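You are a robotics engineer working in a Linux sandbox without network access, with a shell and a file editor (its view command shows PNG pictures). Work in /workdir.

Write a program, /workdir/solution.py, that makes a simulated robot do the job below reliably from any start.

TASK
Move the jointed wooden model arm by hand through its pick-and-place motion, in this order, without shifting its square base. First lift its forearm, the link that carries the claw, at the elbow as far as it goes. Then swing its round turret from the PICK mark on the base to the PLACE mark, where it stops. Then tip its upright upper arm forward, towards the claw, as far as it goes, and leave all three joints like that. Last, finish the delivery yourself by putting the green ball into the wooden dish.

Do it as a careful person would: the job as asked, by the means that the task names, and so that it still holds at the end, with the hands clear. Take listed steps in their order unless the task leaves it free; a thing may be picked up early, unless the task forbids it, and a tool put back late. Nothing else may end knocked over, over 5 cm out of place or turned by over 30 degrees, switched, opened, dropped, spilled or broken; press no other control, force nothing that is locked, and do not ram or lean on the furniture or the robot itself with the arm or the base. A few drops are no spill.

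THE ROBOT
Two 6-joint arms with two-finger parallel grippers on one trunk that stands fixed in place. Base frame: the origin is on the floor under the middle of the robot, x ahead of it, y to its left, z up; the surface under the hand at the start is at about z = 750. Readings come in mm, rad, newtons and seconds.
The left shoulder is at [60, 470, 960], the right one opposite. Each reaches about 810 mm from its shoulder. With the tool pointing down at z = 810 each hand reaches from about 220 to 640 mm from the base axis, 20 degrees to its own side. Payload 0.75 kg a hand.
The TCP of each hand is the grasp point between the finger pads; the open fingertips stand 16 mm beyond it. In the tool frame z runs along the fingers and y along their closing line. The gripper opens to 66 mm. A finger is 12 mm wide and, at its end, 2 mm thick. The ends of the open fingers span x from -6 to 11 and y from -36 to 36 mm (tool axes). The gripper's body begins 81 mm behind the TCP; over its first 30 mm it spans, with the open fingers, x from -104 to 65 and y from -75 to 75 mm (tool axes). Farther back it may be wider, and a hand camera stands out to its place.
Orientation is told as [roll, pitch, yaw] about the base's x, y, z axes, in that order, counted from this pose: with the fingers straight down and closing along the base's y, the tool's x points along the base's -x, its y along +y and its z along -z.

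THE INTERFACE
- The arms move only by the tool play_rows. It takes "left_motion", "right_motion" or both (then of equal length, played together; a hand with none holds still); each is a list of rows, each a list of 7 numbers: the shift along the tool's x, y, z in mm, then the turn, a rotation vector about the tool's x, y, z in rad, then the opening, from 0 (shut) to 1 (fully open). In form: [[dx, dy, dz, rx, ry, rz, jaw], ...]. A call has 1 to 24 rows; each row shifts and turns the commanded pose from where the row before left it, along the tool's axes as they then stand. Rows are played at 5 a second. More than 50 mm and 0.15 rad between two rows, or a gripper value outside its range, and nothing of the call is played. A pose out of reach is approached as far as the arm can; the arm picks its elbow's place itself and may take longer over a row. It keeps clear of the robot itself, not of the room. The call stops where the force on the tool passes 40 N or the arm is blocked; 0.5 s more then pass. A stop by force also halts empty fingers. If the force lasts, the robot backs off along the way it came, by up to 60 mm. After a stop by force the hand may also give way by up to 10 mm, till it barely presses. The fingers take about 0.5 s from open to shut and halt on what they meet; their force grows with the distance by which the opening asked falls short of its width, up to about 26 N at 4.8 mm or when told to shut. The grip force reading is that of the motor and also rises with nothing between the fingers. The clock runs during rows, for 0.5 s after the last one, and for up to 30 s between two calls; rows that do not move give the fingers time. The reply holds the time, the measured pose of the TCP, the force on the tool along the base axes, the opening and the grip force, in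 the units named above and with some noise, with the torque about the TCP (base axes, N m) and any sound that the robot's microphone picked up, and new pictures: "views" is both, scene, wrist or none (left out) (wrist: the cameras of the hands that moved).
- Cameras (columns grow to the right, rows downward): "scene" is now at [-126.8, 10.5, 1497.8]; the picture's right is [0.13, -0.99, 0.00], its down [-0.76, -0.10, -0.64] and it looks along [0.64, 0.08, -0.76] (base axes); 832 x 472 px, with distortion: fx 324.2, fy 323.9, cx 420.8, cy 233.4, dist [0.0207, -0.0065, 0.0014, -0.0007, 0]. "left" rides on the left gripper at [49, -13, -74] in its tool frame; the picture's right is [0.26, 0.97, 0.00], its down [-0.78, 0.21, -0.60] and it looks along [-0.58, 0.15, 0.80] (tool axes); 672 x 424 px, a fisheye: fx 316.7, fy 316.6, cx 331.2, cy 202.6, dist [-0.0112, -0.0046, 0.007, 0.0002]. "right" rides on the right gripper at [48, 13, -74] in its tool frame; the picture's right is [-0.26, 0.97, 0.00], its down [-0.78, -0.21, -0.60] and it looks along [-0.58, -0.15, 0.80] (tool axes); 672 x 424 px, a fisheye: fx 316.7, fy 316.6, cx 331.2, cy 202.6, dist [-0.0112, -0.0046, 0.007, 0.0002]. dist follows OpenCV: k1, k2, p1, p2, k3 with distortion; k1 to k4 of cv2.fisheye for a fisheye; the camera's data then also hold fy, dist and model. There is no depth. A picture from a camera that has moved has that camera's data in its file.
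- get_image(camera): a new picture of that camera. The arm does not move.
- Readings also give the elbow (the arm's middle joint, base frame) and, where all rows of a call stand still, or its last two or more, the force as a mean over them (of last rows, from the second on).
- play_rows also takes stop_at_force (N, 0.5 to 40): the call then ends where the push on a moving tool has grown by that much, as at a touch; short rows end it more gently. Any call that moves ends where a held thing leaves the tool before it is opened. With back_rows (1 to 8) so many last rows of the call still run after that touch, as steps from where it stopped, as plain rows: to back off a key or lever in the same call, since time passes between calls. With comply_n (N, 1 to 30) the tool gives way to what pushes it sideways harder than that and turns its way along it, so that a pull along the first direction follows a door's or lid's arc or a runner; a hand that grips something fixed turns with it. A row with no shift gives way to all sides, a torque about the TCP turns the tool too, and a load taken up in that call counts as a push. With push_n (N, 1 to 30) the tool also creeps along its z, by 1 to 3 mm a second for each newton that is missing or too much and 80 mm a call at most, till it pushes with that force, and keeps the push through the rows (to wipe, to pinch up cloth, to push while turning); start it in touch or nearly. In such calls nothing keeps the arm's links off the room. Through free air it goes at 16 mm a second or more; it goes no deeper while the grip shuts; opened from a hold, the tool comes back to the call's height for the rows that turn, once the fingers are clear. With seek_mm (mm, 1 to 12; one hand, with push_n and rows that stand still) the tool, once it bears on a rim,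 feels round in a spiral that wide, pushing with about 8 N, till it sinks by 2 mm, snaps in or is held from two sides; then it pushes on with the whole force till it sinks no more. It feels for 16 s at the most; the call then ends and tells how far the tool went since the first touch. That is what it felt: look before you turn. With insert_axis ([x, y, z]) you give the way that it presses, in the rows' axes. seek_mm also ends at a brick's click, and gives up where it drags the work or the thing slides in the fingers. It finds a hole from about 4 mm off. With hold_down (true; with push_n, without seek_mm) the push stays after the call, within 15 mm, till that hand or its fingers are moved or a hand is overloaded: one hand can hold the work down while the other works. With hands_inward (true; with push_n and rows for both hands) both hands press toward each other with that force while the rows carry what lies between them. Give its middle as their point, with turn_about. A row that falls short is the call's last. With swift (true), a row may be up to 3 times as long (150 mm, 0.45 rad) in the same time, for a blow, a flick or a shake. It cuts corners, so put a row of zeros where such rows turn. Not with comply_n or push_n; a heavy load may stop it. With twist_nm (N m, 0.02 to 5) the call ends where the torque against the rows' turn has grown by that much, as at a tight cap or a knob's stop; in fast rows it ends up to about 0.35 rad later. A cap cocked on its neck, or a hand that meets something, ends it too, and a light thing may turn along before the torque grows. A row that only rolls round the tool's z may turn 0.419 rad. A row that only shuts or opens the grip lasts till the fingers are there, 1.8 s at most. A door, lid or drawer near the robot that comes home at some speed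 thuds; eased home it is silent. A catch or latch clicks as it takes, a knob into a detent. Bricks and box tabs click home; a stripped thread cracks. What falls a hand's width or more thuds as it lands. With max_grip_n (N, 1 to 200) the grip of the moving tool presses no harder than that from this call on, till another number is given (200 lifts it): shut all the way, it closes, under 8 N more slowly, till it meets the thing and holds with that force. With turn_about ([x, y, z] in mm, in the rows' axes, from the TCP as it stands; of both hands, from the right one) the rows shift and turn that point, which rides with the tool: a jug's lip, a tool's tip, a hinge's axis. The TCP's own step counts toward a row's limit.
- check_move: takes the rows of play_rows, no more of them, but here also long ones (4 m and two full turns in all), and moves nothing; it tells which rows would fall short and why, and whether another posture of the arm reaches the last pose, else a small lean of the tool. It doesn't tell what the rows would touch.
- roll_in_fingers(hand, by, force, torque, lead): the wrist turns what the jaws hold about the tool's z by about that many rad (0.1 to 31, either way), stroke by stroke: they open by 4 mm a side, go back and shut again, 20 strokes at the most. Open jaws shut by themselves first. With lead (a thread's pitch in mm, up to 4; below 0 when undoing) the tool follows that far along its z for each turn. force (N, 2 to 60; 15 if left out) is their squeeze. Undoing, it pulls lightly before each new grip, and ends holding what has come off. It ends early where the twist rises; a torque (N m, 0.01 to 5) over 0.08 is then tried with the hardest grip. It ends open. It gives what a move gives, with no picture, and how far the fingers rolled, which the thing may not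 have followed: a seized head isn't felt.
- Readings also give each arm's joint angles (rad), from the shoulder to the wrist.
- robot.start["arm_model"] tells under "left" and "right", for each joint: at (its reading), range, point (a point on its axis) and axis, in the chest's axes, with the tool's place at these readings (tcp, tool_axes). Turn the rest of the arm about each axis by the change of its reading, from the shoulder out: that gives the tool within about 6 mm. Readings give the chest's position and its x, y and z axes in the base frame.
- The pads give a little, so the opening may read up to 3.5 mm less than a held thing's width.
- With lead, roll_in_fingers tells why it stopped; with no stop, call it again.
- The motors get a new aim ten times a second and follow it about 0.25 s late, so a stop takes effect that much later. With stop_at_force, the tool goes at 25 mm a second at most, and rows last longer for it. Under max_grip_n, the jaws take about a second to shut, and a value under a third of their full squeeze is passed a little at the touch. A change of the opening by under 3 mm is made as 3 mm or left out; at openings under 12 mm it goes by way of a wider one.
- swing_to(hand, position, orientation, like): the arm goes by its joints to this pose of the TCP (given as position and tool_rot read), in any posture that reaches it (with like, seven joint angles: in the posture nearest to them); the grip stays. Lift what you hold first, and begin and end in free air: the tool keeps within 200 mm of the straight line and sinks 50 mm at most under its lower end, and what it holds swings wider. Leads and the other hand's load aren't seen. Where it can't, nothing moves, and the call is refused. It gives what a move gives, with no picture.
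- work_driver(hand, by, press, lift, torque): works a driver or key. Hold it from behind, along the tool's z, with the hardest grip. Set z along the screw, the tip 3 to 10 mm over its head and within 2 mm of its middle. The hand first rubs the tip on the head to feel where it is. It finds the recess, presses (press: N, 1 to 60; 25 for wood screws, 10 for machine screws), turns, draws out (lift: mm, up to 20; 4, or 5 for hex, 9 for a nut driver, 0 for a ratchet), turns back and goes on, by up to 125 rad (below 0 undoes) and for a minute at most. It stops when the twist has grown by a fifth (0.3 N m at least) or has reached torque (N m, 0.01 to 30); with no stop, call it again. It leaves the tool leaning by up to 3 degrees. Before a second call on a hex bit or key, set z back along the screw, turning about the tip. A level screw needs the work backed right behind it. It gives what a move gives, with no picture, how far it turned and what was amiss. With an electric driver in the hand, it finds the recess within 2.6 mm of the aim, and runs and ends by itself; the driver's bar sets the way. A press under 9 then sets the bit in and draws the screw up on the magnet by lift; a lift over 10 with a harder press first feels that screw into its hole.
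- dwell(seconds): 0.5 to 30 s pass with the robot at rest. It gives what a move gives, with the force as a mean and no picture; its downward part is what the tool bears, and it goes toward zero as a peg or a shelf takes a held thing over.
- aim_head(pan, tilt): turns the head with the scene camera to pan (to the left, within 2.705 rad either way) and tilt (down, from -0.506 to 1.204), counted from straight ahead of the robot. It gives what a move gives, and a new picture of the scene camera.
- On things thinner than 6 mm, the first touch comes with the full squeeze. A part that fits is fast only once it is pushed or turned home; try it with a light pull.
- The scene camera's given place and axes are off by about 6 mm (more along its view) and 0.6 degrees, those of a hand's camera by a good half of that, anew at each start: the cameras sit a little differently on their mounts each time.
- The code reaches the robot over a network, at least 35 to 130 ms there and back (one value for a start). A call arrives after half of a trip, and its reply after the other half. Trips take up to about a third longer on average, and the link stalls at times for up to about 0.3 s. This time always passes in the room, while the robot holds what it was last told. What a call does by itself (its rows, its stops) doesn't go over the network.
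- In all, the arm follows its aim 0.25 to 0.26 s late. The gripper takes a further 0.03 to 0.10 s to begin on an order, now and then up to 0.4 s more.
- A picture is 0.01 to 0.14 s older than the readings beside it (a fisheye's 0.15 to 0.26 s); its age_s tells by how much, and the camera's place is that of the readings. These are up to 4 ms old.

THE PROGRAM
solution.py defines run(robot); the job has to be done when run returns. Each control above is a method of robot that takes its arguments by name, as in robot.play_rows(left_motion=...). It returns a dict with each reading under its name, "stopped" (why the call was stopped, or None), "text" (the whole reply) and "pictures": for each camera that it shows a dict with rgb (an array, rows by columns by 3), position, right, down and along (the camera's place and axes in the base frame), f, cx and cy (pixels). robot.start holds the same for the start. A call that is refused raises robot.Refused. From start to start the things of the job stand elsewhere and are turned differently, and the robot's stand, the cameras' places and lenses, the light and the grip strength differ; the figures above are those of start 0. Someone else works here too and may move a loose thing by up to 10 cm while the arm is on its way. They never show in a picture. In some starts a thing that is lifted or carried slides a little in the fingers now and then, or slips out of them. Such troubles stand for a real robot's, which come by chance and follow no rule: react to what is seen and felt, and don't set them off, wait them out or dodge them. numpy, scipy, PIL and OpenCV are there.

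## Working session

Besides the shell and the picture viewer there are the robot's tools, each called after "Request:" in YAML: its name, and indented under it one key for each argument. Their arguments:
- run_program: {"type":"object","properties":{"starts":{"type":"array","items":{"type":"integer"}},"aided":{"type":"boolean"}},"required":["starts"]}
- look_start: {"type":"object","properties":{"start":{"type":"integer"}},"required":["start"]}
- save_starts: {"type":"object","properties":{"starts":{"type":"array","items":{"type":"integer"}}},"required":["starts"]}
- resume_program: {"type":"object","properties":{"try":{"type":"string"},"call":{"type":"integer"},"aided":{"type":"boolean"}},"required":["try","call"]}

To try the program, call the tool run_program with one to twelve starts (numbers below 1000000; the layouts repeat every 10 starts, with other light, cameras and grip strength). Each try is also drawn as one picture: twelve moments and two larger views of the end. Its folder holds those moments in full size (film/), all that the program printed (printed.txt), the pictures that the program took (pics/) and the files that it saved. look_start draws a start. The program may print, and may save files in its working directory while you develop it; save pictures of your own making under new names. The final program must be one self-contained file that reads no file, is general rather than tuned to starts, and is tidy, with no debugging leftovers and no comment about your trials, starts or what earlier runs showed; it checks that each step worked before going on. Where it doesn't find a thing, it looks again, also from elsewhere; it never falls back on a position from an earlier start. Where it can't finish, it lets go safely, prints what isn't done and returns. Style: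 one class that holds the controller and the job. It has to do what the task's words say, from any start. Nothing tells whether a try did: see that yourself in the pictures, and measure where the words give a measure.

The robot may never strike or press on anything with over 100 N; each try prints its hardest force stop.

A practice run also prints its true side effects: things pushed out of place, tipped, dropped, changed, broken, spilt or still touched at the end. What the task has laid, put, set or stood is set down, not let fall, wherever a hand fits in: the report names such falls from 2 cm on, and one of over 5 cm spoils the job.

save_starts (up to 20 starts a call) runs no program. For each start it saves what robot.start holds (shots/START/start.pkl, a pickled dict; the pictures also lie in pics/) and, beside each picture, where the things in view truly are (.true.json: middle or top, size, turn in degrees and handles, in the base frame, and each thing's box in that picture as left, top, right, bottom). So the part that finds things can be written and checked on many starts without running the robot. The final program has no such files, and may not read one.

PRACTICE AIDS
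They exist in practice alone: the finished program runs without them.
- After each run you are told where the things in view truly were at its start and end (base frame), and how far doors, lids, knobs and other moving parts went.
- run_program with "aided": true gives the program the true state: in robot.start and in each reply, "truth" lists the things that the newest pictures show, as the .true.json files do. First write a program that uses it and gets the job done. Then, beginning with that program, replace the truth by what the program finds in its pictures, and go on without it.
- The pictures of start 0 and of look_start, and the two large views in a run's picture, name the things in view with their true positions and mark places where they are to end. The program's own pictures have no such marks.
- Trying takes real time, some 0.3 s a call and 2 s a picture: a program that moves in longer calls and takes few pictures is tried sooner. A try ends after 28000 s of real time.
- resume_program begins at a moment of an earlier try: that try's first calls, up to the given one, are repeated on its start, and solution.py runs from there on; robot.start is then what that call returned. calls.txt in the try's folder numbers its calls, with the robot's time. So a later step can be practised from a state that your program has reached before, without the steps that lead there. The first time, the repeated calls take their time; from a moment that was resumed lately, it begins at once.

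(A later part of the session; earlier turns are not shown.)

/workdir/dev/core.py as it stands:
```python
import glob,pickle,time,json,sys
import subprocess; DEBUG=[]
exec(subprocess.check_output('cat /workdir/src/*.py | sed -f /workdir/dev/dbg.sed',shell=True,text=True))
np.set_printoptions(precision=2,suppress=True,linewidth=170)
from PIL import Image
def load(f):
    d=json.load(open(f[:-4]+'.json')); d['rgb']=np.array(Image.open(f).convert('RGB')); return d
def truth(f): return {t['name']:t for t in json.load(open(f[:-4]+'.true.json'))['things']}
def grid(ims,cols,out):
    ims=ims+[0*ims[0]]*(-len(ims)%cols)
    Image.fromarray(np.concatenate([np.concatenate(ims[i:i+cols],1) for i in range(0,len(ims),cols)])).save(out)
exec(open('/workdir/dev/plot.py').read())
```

```bash
cd /workdir; cat src/a_geometry.py src/b_kinematics.py src/c_pictures.py; cat dev/b.sh; ls dev
```

```text
"""Move the wooden model arm through its pick-and-place motion, then put the green ball in the dish.

The left hand pinches the model's forearm across its edges and leads it along each joint's arc.
The wrist supplies the torque, so the light base is hardly pushed. The right hand carries the ball.
Lengths are in mm. The robot's joints are in rad, every other angle is in degrees.
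"""
import warnings
from types import SimpleNamespace

import cv2
import numpy as np
from scipy.optimize import least_squares
from scipy.spatial.transform import Rotation

TABLE_Z = 750.0
UP = np.array([0.0, 0.0, 1.0])


# ---------------------------------------------------------------------------------- geometry

def unit(v):
    v = np.asarray(v, float)
    return v / (np.linalg.norm(v, axis=-1, keepdims=True) + 1e-12)


def pose(position=(0, 0, 0), turn=(0, 0, 0)):
    """A 4 x 4 pose from a position and a rotation vector in degrees or a rotation matrix."""
    turn = np.asarray(turn, float)
    result = np.eye(4)
    result[:3, :3] = turn if turn.ndim == 2 else cv2.Rodrigues(np.radians(turn))[0]
    result[:3, 3] = position
    return result


def inverse(t):
    return pose(-t[:3, 3] @ t[:3, :3], t[:3, :3].T)


def apply(t, points):
    return np.asarray(points, float) @ t[:3, :3].T + t[:3, 3]


def turn_of(t):
    """The rotation vector of a pose, in degrees."""
    return np.degrees(Rotation.from_matrix(t[:3, :3]).as_rotvec())


def difference(a, b):
    """The shift and the turn, along the fixed axes, that take pose b to pose a."""
    return np.r_[a[:3, 3] - b[:3, 3], turn_of(a[:3, :3] @ b[:3, :3].T)]


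def displaced(t, change):
    return pose(t[:3, 3] + change[:3], pose(turn=change[3:6])[:3, :3] @ t[:3, :3])


def tool_pose(position, fingers, camera_side):
    """The tool pose with the fingers along one direction and the camera towards another."""
    z = unit(fingers)
    x = unit(camera_side - z * (z @ camera_side))
    return pose(position, np.c_[x, np.cross(z, x), z])


def circle(count):
    angles = np.linspace(0, 2 * np.pi, count, endpoint=False)
    return np.c_[np.cos(angles), np.sin(angles)]


def hull(points):
    return cv2.convexHull(np.asarray(points, np.float32), returnPoints=False).ravel()


# -------------------------------------------------------------------------------- the robot's arms

MOVING = [0, 1, 3, 4, 5, 6]                  # the six joints among the seven readings
FINGERS_DOWN = np.diag([-1.0, 1.0, -1.0])    # the tool's axes at zero roll, pitch and yaw
# Friction and sag: how far the command leads each joint while it turns backwards and forwards,
# how that grows with each mm of the gripper's lever about the joint, and how far it may differ.
LEAD = np.array([[-3.5, -12, -7.5, -6, -4.5, -4], [4, 8, 12, 6.5, 3.5, 4]]) * 1e-3
LEAD_PER_LEVER = np.array([[0, 70, 22, 110, 80, 0], [0, 24, 35, 110, 40, 0]]) * 1e-6
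LEAD_RANGE = np.array([6, 14, 12, 8, 8, 0]) * 1e-3
JOINT_STIFFNESS = 170e3                      # N mm for each rad
OPENING = 66.0
# The outline of the open fingers as the right hand's camera sees them, in the tool's frame.
FINGER_OUTLINE = np.array([
    [[14.7, -50.7, -20.6], [7.2, -33.0, 18.1], [-2.7, -32.5, 17.3], [-15.3, -36.3, -15.2]],
    [[-22.4, 38.6, -41.6], [-2.5, 33.2, 17.3], [7.5, 33.5, 18.2], [18.0, 57.6, -35.3]]])


def describe_arm(start, name):
    """An arm's kinematics, with room for its command and for what is learnt about its errors."""
    model = start["arm_model"][name]
    chest = pose(start["chest position"], np.transpose(start["chest axes"]))
    tool_axes = Rotation.from_matrix(chest[:3, :3] @ np.transpose(model["tool_axes"])).as_matrix()
    return SimpleNamespace(
        name=name, at=np.array(model["at"])[MOVING], limits=np.array(model["range"])[MOVING].T,
        points=apply(chest, model["point"])[MOVING], axes=unit(model["axis"])[MOVING] @ chest[:3, :3].T,
        tool=pose(apply(chest, model["tcp"]), tool_axes),
        fingers=FINGER_OUTLINE if name == "right" else FINGER_OUTLINE[:, ::-1] * (1, -1, 1),
        command=None, jaw=1.0, lead=np.zeros((2, 6)), offsets=np.zeros(6), mount=np.zeros(6),
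        mount_guess=np.zeros(6), mount_spread=np.repeat([3.5, 0.4], 3))


def forward(arm, joints, with_slopes=False):
    """The tool's pose at these joint angles, and if asked how it shifts and turns with each."""
    turns = Rotation.from_rotvec(arm.axes * (joints - arm.at)[:, None]).as_matrix()
    chain, axes, points = np.eye(4), [], []
    for axis, point, turn in zip(arm.axes, arm.points, turns):
        axes.append(chain[:3, :3] @ axis)
        points.append(apply(chain, point))
        chain = chain @ pose(point - turn @ point, turn)
    tool = chain @ arm.tool
    if not with_slopes:
        return tool
    return tool, np.c_[np.cross(axes, tool[:3, 3] - points), np.degrees(axes)].T


def leads(arm, joints, press=0.0):
    """The leads that turn the joints backwards and forwards while the tool presses down with so many N."""
    tool, slopes = forward(arm, joints, with_slopes=True)
    levers = slopes[2] + np.cross(np.radians(slopes[3:].T), -130 * tool[:3, 2])[:, 2]
    return LEAD + LEAD_PER_LEVER * levers + arm.lead - press * slopes[2] / JOINT_STIFFNESS


def solve(arm, goal, joints):
    """The joint angles near the given ones that put the tool at the goal, or None."""
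    weights = np.array([1, 1, 1, 3, 3, 3])
    for _ in range(60):
        tool, slopes = forward(arm, joints, with_slopes=True)
        error, slopes = weights * difference(goal, tool), weights[:, None] * slopes
        if np.linalg.norm(error) < 0.02:
            return joints
        step = np.linalg.solve(slopes.T @ slopes + 4 * np.eye(6), slopes.T @ error)
        joints = joints + step * min(1, 0.3 / np.abs(step).max())
    return None


def plan_line(arm, joints, goal, pace):
    """Joint angles along a straight way to the goal, `pace` mm apart, or None if there is no such way.

    The last joint rolls the way round that keeps it inside its range.
    """
    start = forward(arm, joints)
    shift, axis = goal[:3, 3] - start[:3, 3], np.cross(start[:3, 2], goal[:3, 2])
    angle = np.degrees(np.arctan2(np.linalg.norm(axis), start[:3, 2] @ goal[:3, 2]))
    change = np.r_[shift, axis * angle / (np.linalg.norm(axis) + 1e-12)]
    count = int(max(np.linalg.norm(shift), 3.5 * angle) / pace) + 1
    path = [joints]
    for target in [displaced(start, change * (i + 1) / count) for i in range(count)] + [goal]:
        path.append(solve(arm, target, path[-1]))
        if path[-1] is None:
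            return None
    path = np.delete(path, -2, axis=0)
    roll = np.clip((path[-1, 5] + np.pi) % (2 * np.pi) - np.pi, *(0.98 * arm.limits[:, 5]))
    path[:, 5] = np.linspace(joints[5], roll, count + 1)
    if (path[1:] < arm.limits[0] + 0.03).any() or (path[1:] > arm.limits[1] - 0.03).any():
        return None
    rows = max(count, int(np.ceil(abs(roll - joints[5]) / (0.007 * pace))))
    return np.transpose([np.interp(np.linspace(0, count, rows + 1), np.arange(count + 1), q) for q in path.T])[1:]


# ---------------------------------------------------------------------------------- pictures

def read_picture(data):
    """A picture with its lens, its camera's pose as read, and maps of what each pixel looks like."""
    rgb = cv2.GaussianBlur(data["rgb"].astype(np.float32), (0, 0), 0.7)
    brightness = rgb.mean(2)
    grey = rgb[brightness >= np.median(brightness)]
    cast = np.median(grey / grey.mean(1, keepdims=True), axis=0)
    red, green, blue = np.moveaxis(rgb / np.clip(cast, 0.85, 1.15), 2, 0)
    total = red + green + blue + 30
    camera = pose(data["position"], Rotation.from_matrix(np.c_[data["right"], data["down"], data["along"]]).as_matrix())
    return SimpleNamespace(
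        rgb=rgb, camera=camera, hidden=np.zeros_like(brightness), fisheye=data.get("model") == "fisheye",
        focus=np.array([data["f"], data.get("fy", data["f"])]), centre=np.array([data["cx"], data["cy"]]),
        dist=np.array(data.get("dist", np.zeros(5)), float),
        wood=np.clip((red - blue) / total / 0.2, 0.15, 1.15),
        green=np.clip((green - np.maximum(red, blue)) / total / 0.15, 0.1, 1.1),
        dark=-np.log(brightness + 10))


def project(picture, camera, points):
    """The pixels at which a camera at this pose sees the points."""
    x, y, z = np.moveaxis((np.asarray(points, float) - camera[:3, 3]) @ camera[:3, :3], -1, 0)
    k = picture.dist
    if picture.fisheye:
        radius = np.hypot(x, y) + 1e-9
        angle = np.arctan2(radius, z)
        scale = angle * np.polyval(np.r_[k[3::-1], 1], np.minimum(angle, 1.3) ** 2) / radius
        u, v = x * scale, y * scale
    else:
        x, y = x / np.maximum(z, 1), y / np.maximum(z, 1)
        r2 = x * x + y * y
        scale = np.polyval([k[4], k[1], k[0], 1], np.minimum(r2, 2.5))
        u = x * scale + 2 * k[2] * x * y + k[3] * (r2 + 2 * x * x)
        v = y * scale + 2 * k[3] * x * y + k[2] * (r2 + 2 * y * y)
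    return np.stack([u, v], -1) * picture.focus + picture.centre


def sample(image, pixels):
    pixels = np.asarray(pixels, np.float32)
    return cv2.remap(image, pixels[..., 0], pixels[..., 1], cv2.INTER_LINEAR)


def find_edges(picture, inside, pixels, normals, reach):
    """How far along each normal the map `inside` drops, and whether it does so clearly."""
    offsets = np.arange(-reach - 4, reach + 4.1, 0.5)
    line = pixels[:, None] + offsets[:, None] * normals[:, None]
    level, colour = sample(inside, line), sample(picture.rgb, line)
    drop = level[:, :-8] - level[:, 8:]
    contrast = np.linalg.norm(colour[:, 5:-3] - colour[:, 3:-5], axis=2)
    offsets, rows = offsets[4:-4], np.arange(len(pixels))
    score = drop * (1 - 0.4 * np.abs(offsets) / (reach + 2))
    best = 4 + score[:, 4:-4].argmax(1)
    peak = (contrast * (np.abs(np.arange(len(offsets)) - best[:, None]) <= 3)).argmax(1).clip(1)
    before, at, after = (contrast[rows, peak + i] for i in (-1, 0, 1))
    fraction = np.clip(0.5 * (before - after) / np.minimum(before - 2 * at + after, -1e-6), -1, 1)
    return offsets[peak] + 0.5 * fraction, drop[rows, best] > 0.3


def fit_outline(picture, inside, outline, spread, reach, hidden):
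    """Lay an outline on the picture's edges by changing its parameters, which start at zero.

    outline(x) gives a function from parameters to the pixels of the points that make the outline
    at x, and their outward normals. spread is how uncertain each parameter is, and reach how many
    pixels the outline may be off. The result tells the share of the outline that lies on an edge.
    """
    x, prior = np.zeros(len(spread)), 1 / np.asarray(spread, float) ** 2
    height, width = inside.shape
    for reach in [r for r in (40, 30, 24, 18, 12, 8, 5) if r <= reach] + [4, 3, 3, 3]:
        pixels_at, normals = outline(x)
        pixels = pixels_at(x)
        seen = ((pixels > 4) & (pixels < (width - 5, height - 5))).all(1)
        if seen.any():
            seen &= sample(hidden, pixels[None])[0] < 0.5
        if seen.sum() < 12:
            return SimpleNamespace(x=x, share=0.0, count=0, information=np.diag(prior))
        offsets, clear = find_edges(picture, inside, pixels, normals, reach)
        edges, scale = pixels + offsets[:, None] * normals, max(0.6, reach / 6)
        error = -offsets
        slopes = np.array([((pixels_at(x + 0.01 * d) - pixels) * normals).sum(1) / 0.01 for d in np.eye(len(x))])
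        for _ in range(4):
            weight = (seen & clear) / (1 + (error / scale) ** 2) ** (1 if reach > 4 else 2) / (2.5 * scale) ** 2
            information = (slopes * weight) @ slopes.T
            x = x - np.linalg.solve(information + np.diag(prior), slopes @ (weight * error) + prior * x)
            error = ((pixels_at(x) - edges) * normals).sum(1)
    count = int((seen & clear & (np.abs(error) < 1.2)).sum())
    return SimpleNamespace(x=x, share=count / seen.sum(), count=count, information=information)


def normals_of(tangents):
    return unit(tangents[:, ::-1] * (1, -1))

cd /workdir
if [ -z "$1" ]; then cat src/*.py > solution.py; else (cat src/[a-y]*.py | sed -f dev/dbg.sed; cat dev/harness.py; echo "$1") > solution.py; fi
python3 -c "import ast;ast.parse(open('solution.py').read())"
b.sh
cam.py
core.py
dbg.sed
e1.py
e10.py
e2.py
e3.py
e4.py
e5.py
e6.py
e7.py
e8.py
e9.py
fit.py
g1.py
g10.py
g11.py
g2.py
g3.py
g4.py
g5.py
g6.py
g7.py
g8.py
g9.py
h1.py
h2.py
h3.py
h4.py
h5.py
h6.py
h7.py
harness.py
k1.py
k2.py
k3.py
k4.py
lib.py
lib2.py
mk.sh
mont.py
p.sh
plot.py
src_v1
x1.py
x2.py
```

```bash
cd /workdir; cat src/d_model.py src/e_calibration.py src/f_round.py src/z_run.py
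```

```text
# -------------------------------------------------------------------------------- the wooden model
# Its frame stands on the table under the middle of the base, x towards PICK and z up. Its state is
# x, y, z and yaw of that frame, then the turret's swing, the upper arm's lean and the forearm's lift.

SWING, LEAN, LIFT = 0, 1, 2
REST_ANGLES = np.array([0.0, 5.0, 22.0])
STOP_ANGLES = np.array([90.0, 30.0, 50.0])
BASE_SIDE, BASE_TOP = 200.0, 24.0


def base_pose(state):
    return pose(state[:3], (0, 0, state[3]))


def link_poses(angles):
    """The base, the turret, the upper arm and the forearm in the model's frame."""
    turret = pose(turn=(0, 0, -angles[SWING]))
    upper_arm = turret @ pose((0, 0, 80), (0, angles[LEAN], 0))
    return np.array([np.eye(4), turret, upper_arm, upper_arm @ pose((0, 0, 110), (0, 10 - angles[LIFT], 0))])


def build_model():
    """The parts as prisms: their faces, and points on their edges with the two faces that meet there."""
    def rounded(corners, radius, count=16):
        return (np.array(corners)[:, None] + radius * circle(count)).reshape(-1, 2)

    corner = BASE_SIDE / 2 - 6
    prisms = [  # link, axis, section, extent along the axis
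        (0, 2, rounded(corner * np.array([(-1, -1), (1, -1), (1, 1), (-1, 1)]), 6), (3, BASE_TOP)),
        (1, 2, rounded([(0, 0)], 45, 24), (25, 31)),
        (1, 2, rounded([(-34, 0)], 6, 12), (31, 81)),
        (1, 1, np.r_[rounded([(0, 80)], 16), [(-16, 31), (16, 31)]], (-18, 18)),
        (2, 1, rounded([(0, 0), (0, 110)], 11), (-11.2, 11.2)),
        (3, 1, rounded([(0, 0), (135, 0)], 9.1), (-5, 5)),
        (3, 1, np.array([(115, 17), (132, 31), (196, -46), (179, -60)]), (-24, 24))]
    solids, marks = [], []
    for number, (link, axis, section, (low, high)) in enumerate(prisms):
        section = section[hull(section)].astype(float)
        sides = np.roll(section, -1, 0) - section
        normals, corners = (np.insert(v, axis, 0, axis=1) for v in (normals_of(sides), section))
        sides, along = np.insert(sides, axis, 0, axis=1), np.eye(3)[axis]
        solids.append((link, np.r_[normals, [along, -along]], np.r_[(normals * corners).sum(1), high, -low]))
        if number == len(prisms) - 1:   # the claw's box only hides things
            break
        for i, (start, side, normal) in enumerate(zip(corners, sides, normals)):
            for origin, edge, other in ((start + low * along, side, -along), (start + high * along, side, along),
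                                        (start + low * along, (high - low) * along, normals[i - 1])):
                count = max(1, int(np.linalg.norm(edge) / 4))
                marks += [(link, origin + (k + 0.5) / count * edge, unit(edge), normal, other) for k in range(count)]
    links, points, *directions = map(np.array, zip(*marks))
    return SimpleNamespace(solids=solids, links=links, points=points, directions=directions)


def model_points(model, angles, chosen):
    frames = link_poses(angles)[model.links[chosen]]
    return np.einsum("nij,nj->ni", frames[:, :3, :3], model.points[chosen]) + frames[:, :3, 3]


def model_silhouette(model, angles, eye):
    """Which edge points lie on the model's silhouette as seen from the eye, and the way out at each."""
    frames = link_poses(angles)
    rays = model_points(model, angles, slice(None)) - eye
    along, first, second = (np.einsum("nij,nj->ni", frames[model.links, :3, :3], d) for d in model.directions)
    chosen = np.flatnonzero((rays * first).sum(1) * (rays * second).sum(1) < 0)
    out = unit(np.cross(rays[chosen], along[chosen]))
    out *= np.sign((out * (first + second)[chosen]).sum(1))[:, None]
    free = np.ones(len(chosen), bool)
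    for link, normals, limits in model.solids:
        room = limits - normals @ apply(inverse(frames[link]), eye)
        for beside in (0.002, 0.01):
            rate = (unit(rays[chosen]) + beside * out) @ frames[link, :3, :3] @ normals.T + 1e-12
            free &= np.where(rate < 0, room / rate, 0).max(1) >= np.where(rate > 0, room / rate, 1e9).min(1)
    return chosen[free], along[chosen[free]], out[free]


def fit_model(picture, model, base, angles, spread, reach):
    """Fit the base's pose (a shift and a turn in its own frame) and the three angles to a picture."""
    def camera_at(x):
        return inverse(base @ pose(x[:3], x[3:6])) @ picture.camera

    def outline(x):
        eye = camera_at(x)
        chosen, along, out = model_silhouette(model, angles + x[6:], eye[:3, 3])
        points = model_points(model, angles + x[6:], chosen)
        pixels = project(picture, eye, points)
        normals = normals_of(project(picture, eye, points + 0.1 * along) - pixels)
        normals *= np.sign(((project(picture, eye, points + out) - pixels) * normals).sum(1))[:, None]
        return lambda y: project(picture, camera_at(y), model_points(model, angles + y[6:], chosen)), normals

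    fit = fit_outline(picture, picture.wood, outline, spread, reach, picture.hidden)
    fit.base, fit.angles = base @ pose(fit.x[:3], fit.x[3:6]), angles + fit.x[6:]
    return fit


def plan_view(picture, inside, height, cell):
    """A map resampled on a level plane in front of the robot, and the place of each of its cells."""
    places = np.stack(np.meshgrid(np.arange(180, 850, cell), np.arange(-650, 650, cell), [height]), -1)[:, :, 0]
    return sample(inside, project(picture, picture.camera, places)), places


def best_places(score, places, count, apart):
    """The places of the highest peaks of a score, with their cells."""
    score = score.copy()
    for _ in range(count):
        cell = np.unravel_index(score.argmax(), score.shape)
        yield places[cell], cell
        score[np.linalg.norm(places - places[cell], axis=2) < apart] = -np.inf


def contrast_kernel(distance, inner, outer):
    """A filter that takes the mean within `inner` less the mean of a ring from `outer` on."""
    core, ring = distance <= inner, (distance >= outer) & (distance <= 1.25 * outer)
    return (core / core.sum() - ring / ring.sum()).astype(np.float32)


def find_model(picture, model):
    """The model's state from a picture of the whole table, or None."""
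    wood, places = plan_view(picture, picture.wood, TABLE_Z + BASE_TOP, 5.0)
    grid = np.stack(np.meshgrid(*[np.arange(-200, 201, 5.0)] * 2, [0]), -1)[:, :, 0]
    yaws = np.arange(0, 90, 10)
    scores = np.array([
        cv2.filter2D(wood, -1, contrast_kernel(np.abs(apply(pose(turn=(0, 0, -yaw)), grid)).max(2), 95, 110))
        for yaw in yaws])
    fits = [fit_model(picture, model, pose((*place[:2], TABLE_Z), (0, 0, yaw)), REST_ANGLES,
                      (10, 10, 3, 0.6, 0.6, 6, 3, 3, 5), 8)
            for place, cell in best_places(scores.max(0), places, 3, 120)
            for yaw in yaws[scores[:, cell[0], cell[1]].argmax()] + np.array([-180, -90, 0, 90])]
    best = max(fits, key=lambda fit: fit.share)
    return np.r_[best.base[:2, 3], TABLE_Z, turn_of(best.base)[2], best.angles] if best.share > 0.5 else None


# ------------------------------------------------------------------------------- hand and eye
# The joints read some degrees wrong and the hand cameras sit a little off their given places.

def camera_pose(arm, picture, offsets, mount):
    """Where a hand camera truly was when it took the picture."""
    return forward(arm, picture.joints + offsets) @ pose(mount[:3]) @ picture.on_tool @ pose(turn=mount[3:])


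def fit_fingers(arm, picture):
    """Fit the camera's shift on its mount to the outline of the open fingers."""
    sides = np.diff(arm.fingers, axis=1)
    points = (arm.fingers[:, :-1] + np.linspace(0.12, 0.88, 10)[:, None, None, None] * sides).reshape(-1, 3)
    ahead = points + 0.01 * np.tile(sides.reshape(-1, 3), (10, 1))

    def outline(x):
        tangents = project(picture, picture.on_tool, ahead - x) - project(picture, picture.on_tool, points - x)
        return lambda y: project(picture, picture.on_tool, points - y), normals_of(tangents)

    return fit_outline(picture, picture.dark, outline, (4, 4, 4), 30, np.zeros_like(picture.dark))


def hidden_pixels(arm, picture, gap):
    """Where the fingers and the rim of the lens hide the room."""
    mask = np.ones(picture.dark.shape, np.float32)
    cv2.circle(mask, picture.centre.astype(int).tolist(), 335, 0, -1)
    for finger in arm.fingers:
        side = np.sign(finger[0, 1])
        root = np.array([(30, 45, -50), (25, 75, -50), (-40, 75, -60), (-40, 38, -60)]) * (1, side, 1)
        points = np.r_[finger, root] - (0, side * (OPENING - gap) / 2, 0)
        pixels = project(picture, picture.on_tool, points - arm.mount[:3])
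        cv2.fillConvexPoly(mask, pixels[hull(pixels)].astype(np.int32), 1)
    return cv2.dilate(mask, np.ones((11, 11), np.uint8))


def describe_view(picture, fit, stage):
    """What a fit of the model tells about the hand and the model, with the weight that it deserves."""
    scatter = np.diag(np.repeat([0.4, 0.1, 0.3], 3) ** 2)
    covariance = np.linalg.inv(fit.information + 1e-4 * np.eye(9)) + scatter
    return SimpleNamespace(
        joints=picture.joints, on_tool=picture.on_tool, stage=stage, camera=inverse(fit.base) @ picture.camera,
        angles=fit.angles, weights=np.linalg.cholesky(np.linalg.inv(covariance)).T)


def adjust(arm, views, stages):
    """Set the arm's joint offsets, its camera mount and the model's states to explain all views best.

    A stage is a time in which the model stands still. It has the change expected since the stage
    before and how uncertain that is.
    """
    expected = np.concatenate([np.zeros(6), arm.mount_guess] + [stage.change for stage in stages])
    spread = np.concatenate([np.full(6, np.radians(2)), arm.mount_spread] + [stage.spread for stage in stages])

    def unpack(z):
        x = expected + z * spread
        return x[:6], x[6:12], np.cumsum(x[12:].reshape(-1, 7), axis=0)

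    def residuals(z):
        offsets, mount, states = unpack(z)
        errors = [z]
        for view in views:
            state = states[view.stage]
            miss = view.camera @ inverse(camera_pose(arm, view, offsets, mount)) @ base_pose(state)
            errors.append(view.weights @ np.r_[miss[:3, 3], turn_of(miss), state[4:] - view.angles])
        return np.concatenate(errors)

    changes = np.diff([np.zeros(7)] + [stage.state for stage in stages], axis=0)
    known = (np.r_[arm.offsets, arm.mount, changes.ravel()] - expected) / spread
    best = least_squares(residuals, known, loss="soft_l1", f_scale=2, ftol=1e-4, max_nfev=25)
    arm.offsets, arm.mount, states = unpack(best.x)
    for stage, state in zip(stages, states):
        stage.state = state

# ------------------------------------------------------------------------- the ball and the dish
# The ball's place is its middle. The dish's place is the middle of a ball that lies in it.

def round_thing(name, colour, height, profile):
    """A thing that is round about the vertical, from pairs of a radius and a height above its place."""
    points = np.concatenate([np.c_[radius * circle(64), np.full(64, z)] for radius, z in profile])
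    return SimpleNamespace(name=name, colour=colour, z=TABLE_Z + height, points=points,
                           radius=points[:, 0].max(), top=points[:, 2].max())


BALL = round_thing("green ball", "green", 16.5, 16.5 * circle(64))
DISH = round_thing("wooden dish", "wood", 20.5, [(40, -20.5), (52, 6.5), (51.5, 8.5)])
BALL_GRIP = np.array([2.0, 0.0, 8.0])   # where the ball is held, in the tool's frame
# Points on the fingers, the camera and the body of the open gripper.
GRIPPER = np.array([(x, y, z) for xs, half, z in (((-6, 11), 36, 16), ((-15, 20), 52, -20), ((-20, 35), 70, -55),
                                                  ((-104, -20, 65), 75, -75), ((-104, -20, 65), 75, -130))
                    for x in xs for y in np.linspace(-half, half, 7)])


def fit_round(picture, thing, place, hidden):
    """Fit the place and the slant of a round thing to a picture."""
    def pixels_of(x, points):
        return project(picture, picture.camera, apply(pose(place + x[:3], (*x[3:], 0)), points))

    def outline(x):
        points = thing.points[hull(pixels_of(x, thing.points))]
        pixels = pixels_of(x, points)
        return lambda y: pixels_of(y, points), normals_of(np.roll(pixels, -1, 0) - np.roll(pixels, 1, 0))

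    spread = (20, 20, 12, 3, 3) if picture.fisheye else (20, 20, 2, 0.5, 0.5)
    width = np.ptp(pixels_of(np.zeros(5), thing.points), axis=0).max()
    fit = fit_outline(picture, getattr(picture, thing.colour), outline, spread, width / 4, hidden)
    fit.place = place + fit.x[:3]
    return fit


def find_round(picture, thing):
    """The place of the patch that has the thing's colour, size and outline, or None."""
    colour, places = plan_view(picture, getattr(picture, thing.colour), thing.z, 3.0)
    distance = np.hypot(*np.meshgrid(*[np.arange(-120, 121, 3.0)] * 2))
    score = cv2.filter2D(colour, -1, contrast_kernel(distance, thing.radius, thing.radius + 20))
    hidden = picture.hidden
    if thing is DISH:   # the ball may stand before its rim
        hidden = np.maximum(hidden, cv2.dilate(np.float32(picture.green > 0.6), np.ones((7, 7), np.uint8)))
    best, found = 0.38, None
    for place, cell in best_places(score, places, 4, 2 * thing.radius):
        fit = fit_round(picture, thing, place, hidden)
        if score[cell] * fit.share > best and fit.count >= 16 and abs(fit.place[2] - thing.z) < 25:
            best, found = score[cell] * fit.share, fit.place
    return found


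def clearance(points, model, state, dish=None):
    """About how far the points keep from the table, the wooden model and, if given, the dish."""
    distances = [points[:, 2] - TABLE_Z + 8]
    for link, normals, limits in model.solids:
        frame = base_pose(state) @ link_poses(state[4:])[link]
        distances.append((apply(inverse(frame), points) @ normals.T - limits).max(1) - (10 if link else 0))
    if dish is not None:
        beside = np.linalg.norm(points[:, :2] - dish[:2], axis=1) - DISH.radius
        distances.append(np.maximum(beside, points[:, 2] - DISH.z - DISH.top))
    return np.min(distances)


def run(robot):
    Delivery(robot).run()
```

```bash
cd /workdir; cat dev/harness.py; cat dev/dbg.sed; cat dev/p.sh; cat dev/k3.py; ls; ls runs 2>/dev/null | tail
```

```text
# ---- development harness
import pickle, time, builtins
DEBUG=[]
def print(*a,**k):
    with open('dbg.txt','a') as f: builtins.print(*a,**k,file=f)
    if str(a[0]).split(' ')[0] in ('STOPPED','SHORT','SOUND','NOT','PICK','PLACE','Not','A','AGAIN'): builtins.print(*a,**k)
np.set_printoptions(precision=1, suppress=True, linewidth=200)
def tr2(l):
    T={t['name']:t for t in l.get('truth') or []}
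    if not T: return ''
    g=lambda n,k:T[n].get(k) if n in T else None
    up=g('wooden upper arm','now')
    pv=g('wooden turret','pivot') or [0,0,777]
    return '<%s %s %s|%d,%d%s %s%s>'%(g('wooden turret','now'),None if up is None else round(30-up,1),g('wooden forearm','now'),pv[0],pv[1],'' if pv[2]==777 else ',z%d'%pv[2],g('wooden arm','yaw'),' TILT' if g('wooden arm','tilt') else '')
_fr=find_round
def find_round(p,th):
    DEBUG.clear(); r=_fr(p,th); print('  ',getattr(p,'n',''),th.name[:1],'hand' if p.fisheye else 'head',r,' '.join('%.2f/%.2f/%d'%d[:3] for d in DEBUG[:2])); return r
class Dev(Delivery):
    n=0; BALL_ONLY=False
    def call(s,c,**a):
        r=super().call(c,**a)
        s.__dict__.setdefault('log',[]).append((c,a,{k:v for k,v in r.items() if k!='pictures'},s.left.command.copy(),s.right.command.copy()))
        if r.get('stopped'): print('STOPPED',c,r['stopped'],r['time'])
        if 'out of reach' in r.get('text',''): print('SHORT',[l for l in r['text'].split('\n') if 'out of reach' in l])
        if r.get('sound'): print('SOUND',r['sound'])
        return r
    def picture(s,c):
        p=super().picture(c); s.n+=1; p.n=s.n
        if c=='scene': pickle.dump(dict(data=s.readings['pictures'][c],truth=s.readings.get('truth')),open(f'p{s.n:02d}.pkl','wb'))
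        return p
    def hand_picture(s,arm):
        p=super().hand_picture(arm)
        pickle.dump(dict(data=s.readings['pictures'][arm.name],joints=p.joints,on_tool=p.on_tool,camera=p.camera,arm=arm,gap=s.gap(arm),truth=s.readings.get('truth'),state=s.state if s.stages else None),open(f'p{s.n:02d}.pkl','wb'))
        return p
    def observe(s,*a,**k):
        r=super().observe(*a,**k)
        r or print('NOT SEEN',s.n); return r
    def check_model(s,j,e):
        super().check_model(j,e); print('joint',j,s.state,tr2(s.readings),'t',s.readings['time'])
    def pinch_forearm(s,*a):
        r=super().pinch_forearm(*a); print('pinch',r,difference(s.tool(s.left),s.grip_pose(s.state[4:]))[:3],s.gap(s.left),end=' '); return r
    def survey_model(s):
        super().survey_model(); print('survey',s.state,np.degrees(s.left.offsets),s.left.mount[:3],s.left.mount_guess[:3],s.right.mount_guess[:3])
    def look_again(s,*a):
        print('AGAIN',a[0].name,s.n); return super().look_again(*a)
    def pick_ball(s):
        try: super().pick_ball()
        except RuntimeError as e: print('PICK FAILED',e); raise
    def place_ball(s):
        try: super().place_ball()
        except RuntimeError as e: print('PLACE FAILED',e); raise
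    def run(s):
        try: super().run()
        finally: pickle.dump((s.left,s.log),open('log.pkl','wb'))
s/^        fit = fit_round(picture, thing, place, hidden)$/&; DEBUG.append((score[cell], fit.share, fit.count, *fit.place))/
cd /workdir; for d in runs/$1_*; do echo "== $d"; grep -v '^\.\.\.\.' $d/dbg.txt | sed 's/\.0 / /g; s/  */ /g; s/\[ /[/g; s/\. / /g' | cut -c1-${2:-170}; done
exec(open('/workdir/dev/core.py').read())
def loadp(f):
    d=pickle.load(open(f,'rb')); p=read_picture(d['data']); p.joints,p.on_tool,p.camera=d['joints'],d['on_tool'],d['camera']; return p,d
if __name__=='__main__':
    ims=[]
    for n in sys.argv[2:]:
        p,d=loadp(f'runs/{sys.argv[1]}/p{int(n):02d}.pkl'); im=cv2.resize(d['data']['rgb'],None,fx=.66,fy=.66,interpolation=cv2.INTER_AREA); cv2.putText(im,n,(3,14),0,.5,(255,255,0)); ims.append(im)
    grid(ims,3,'view/m.png')
dev
pics
runs
shots
solution.py
src
start0
view
019_start3
019_start5
019_start8
019_start9
020_start20
020_start21
020_start22
020_start24
020_start26
020_start27
```

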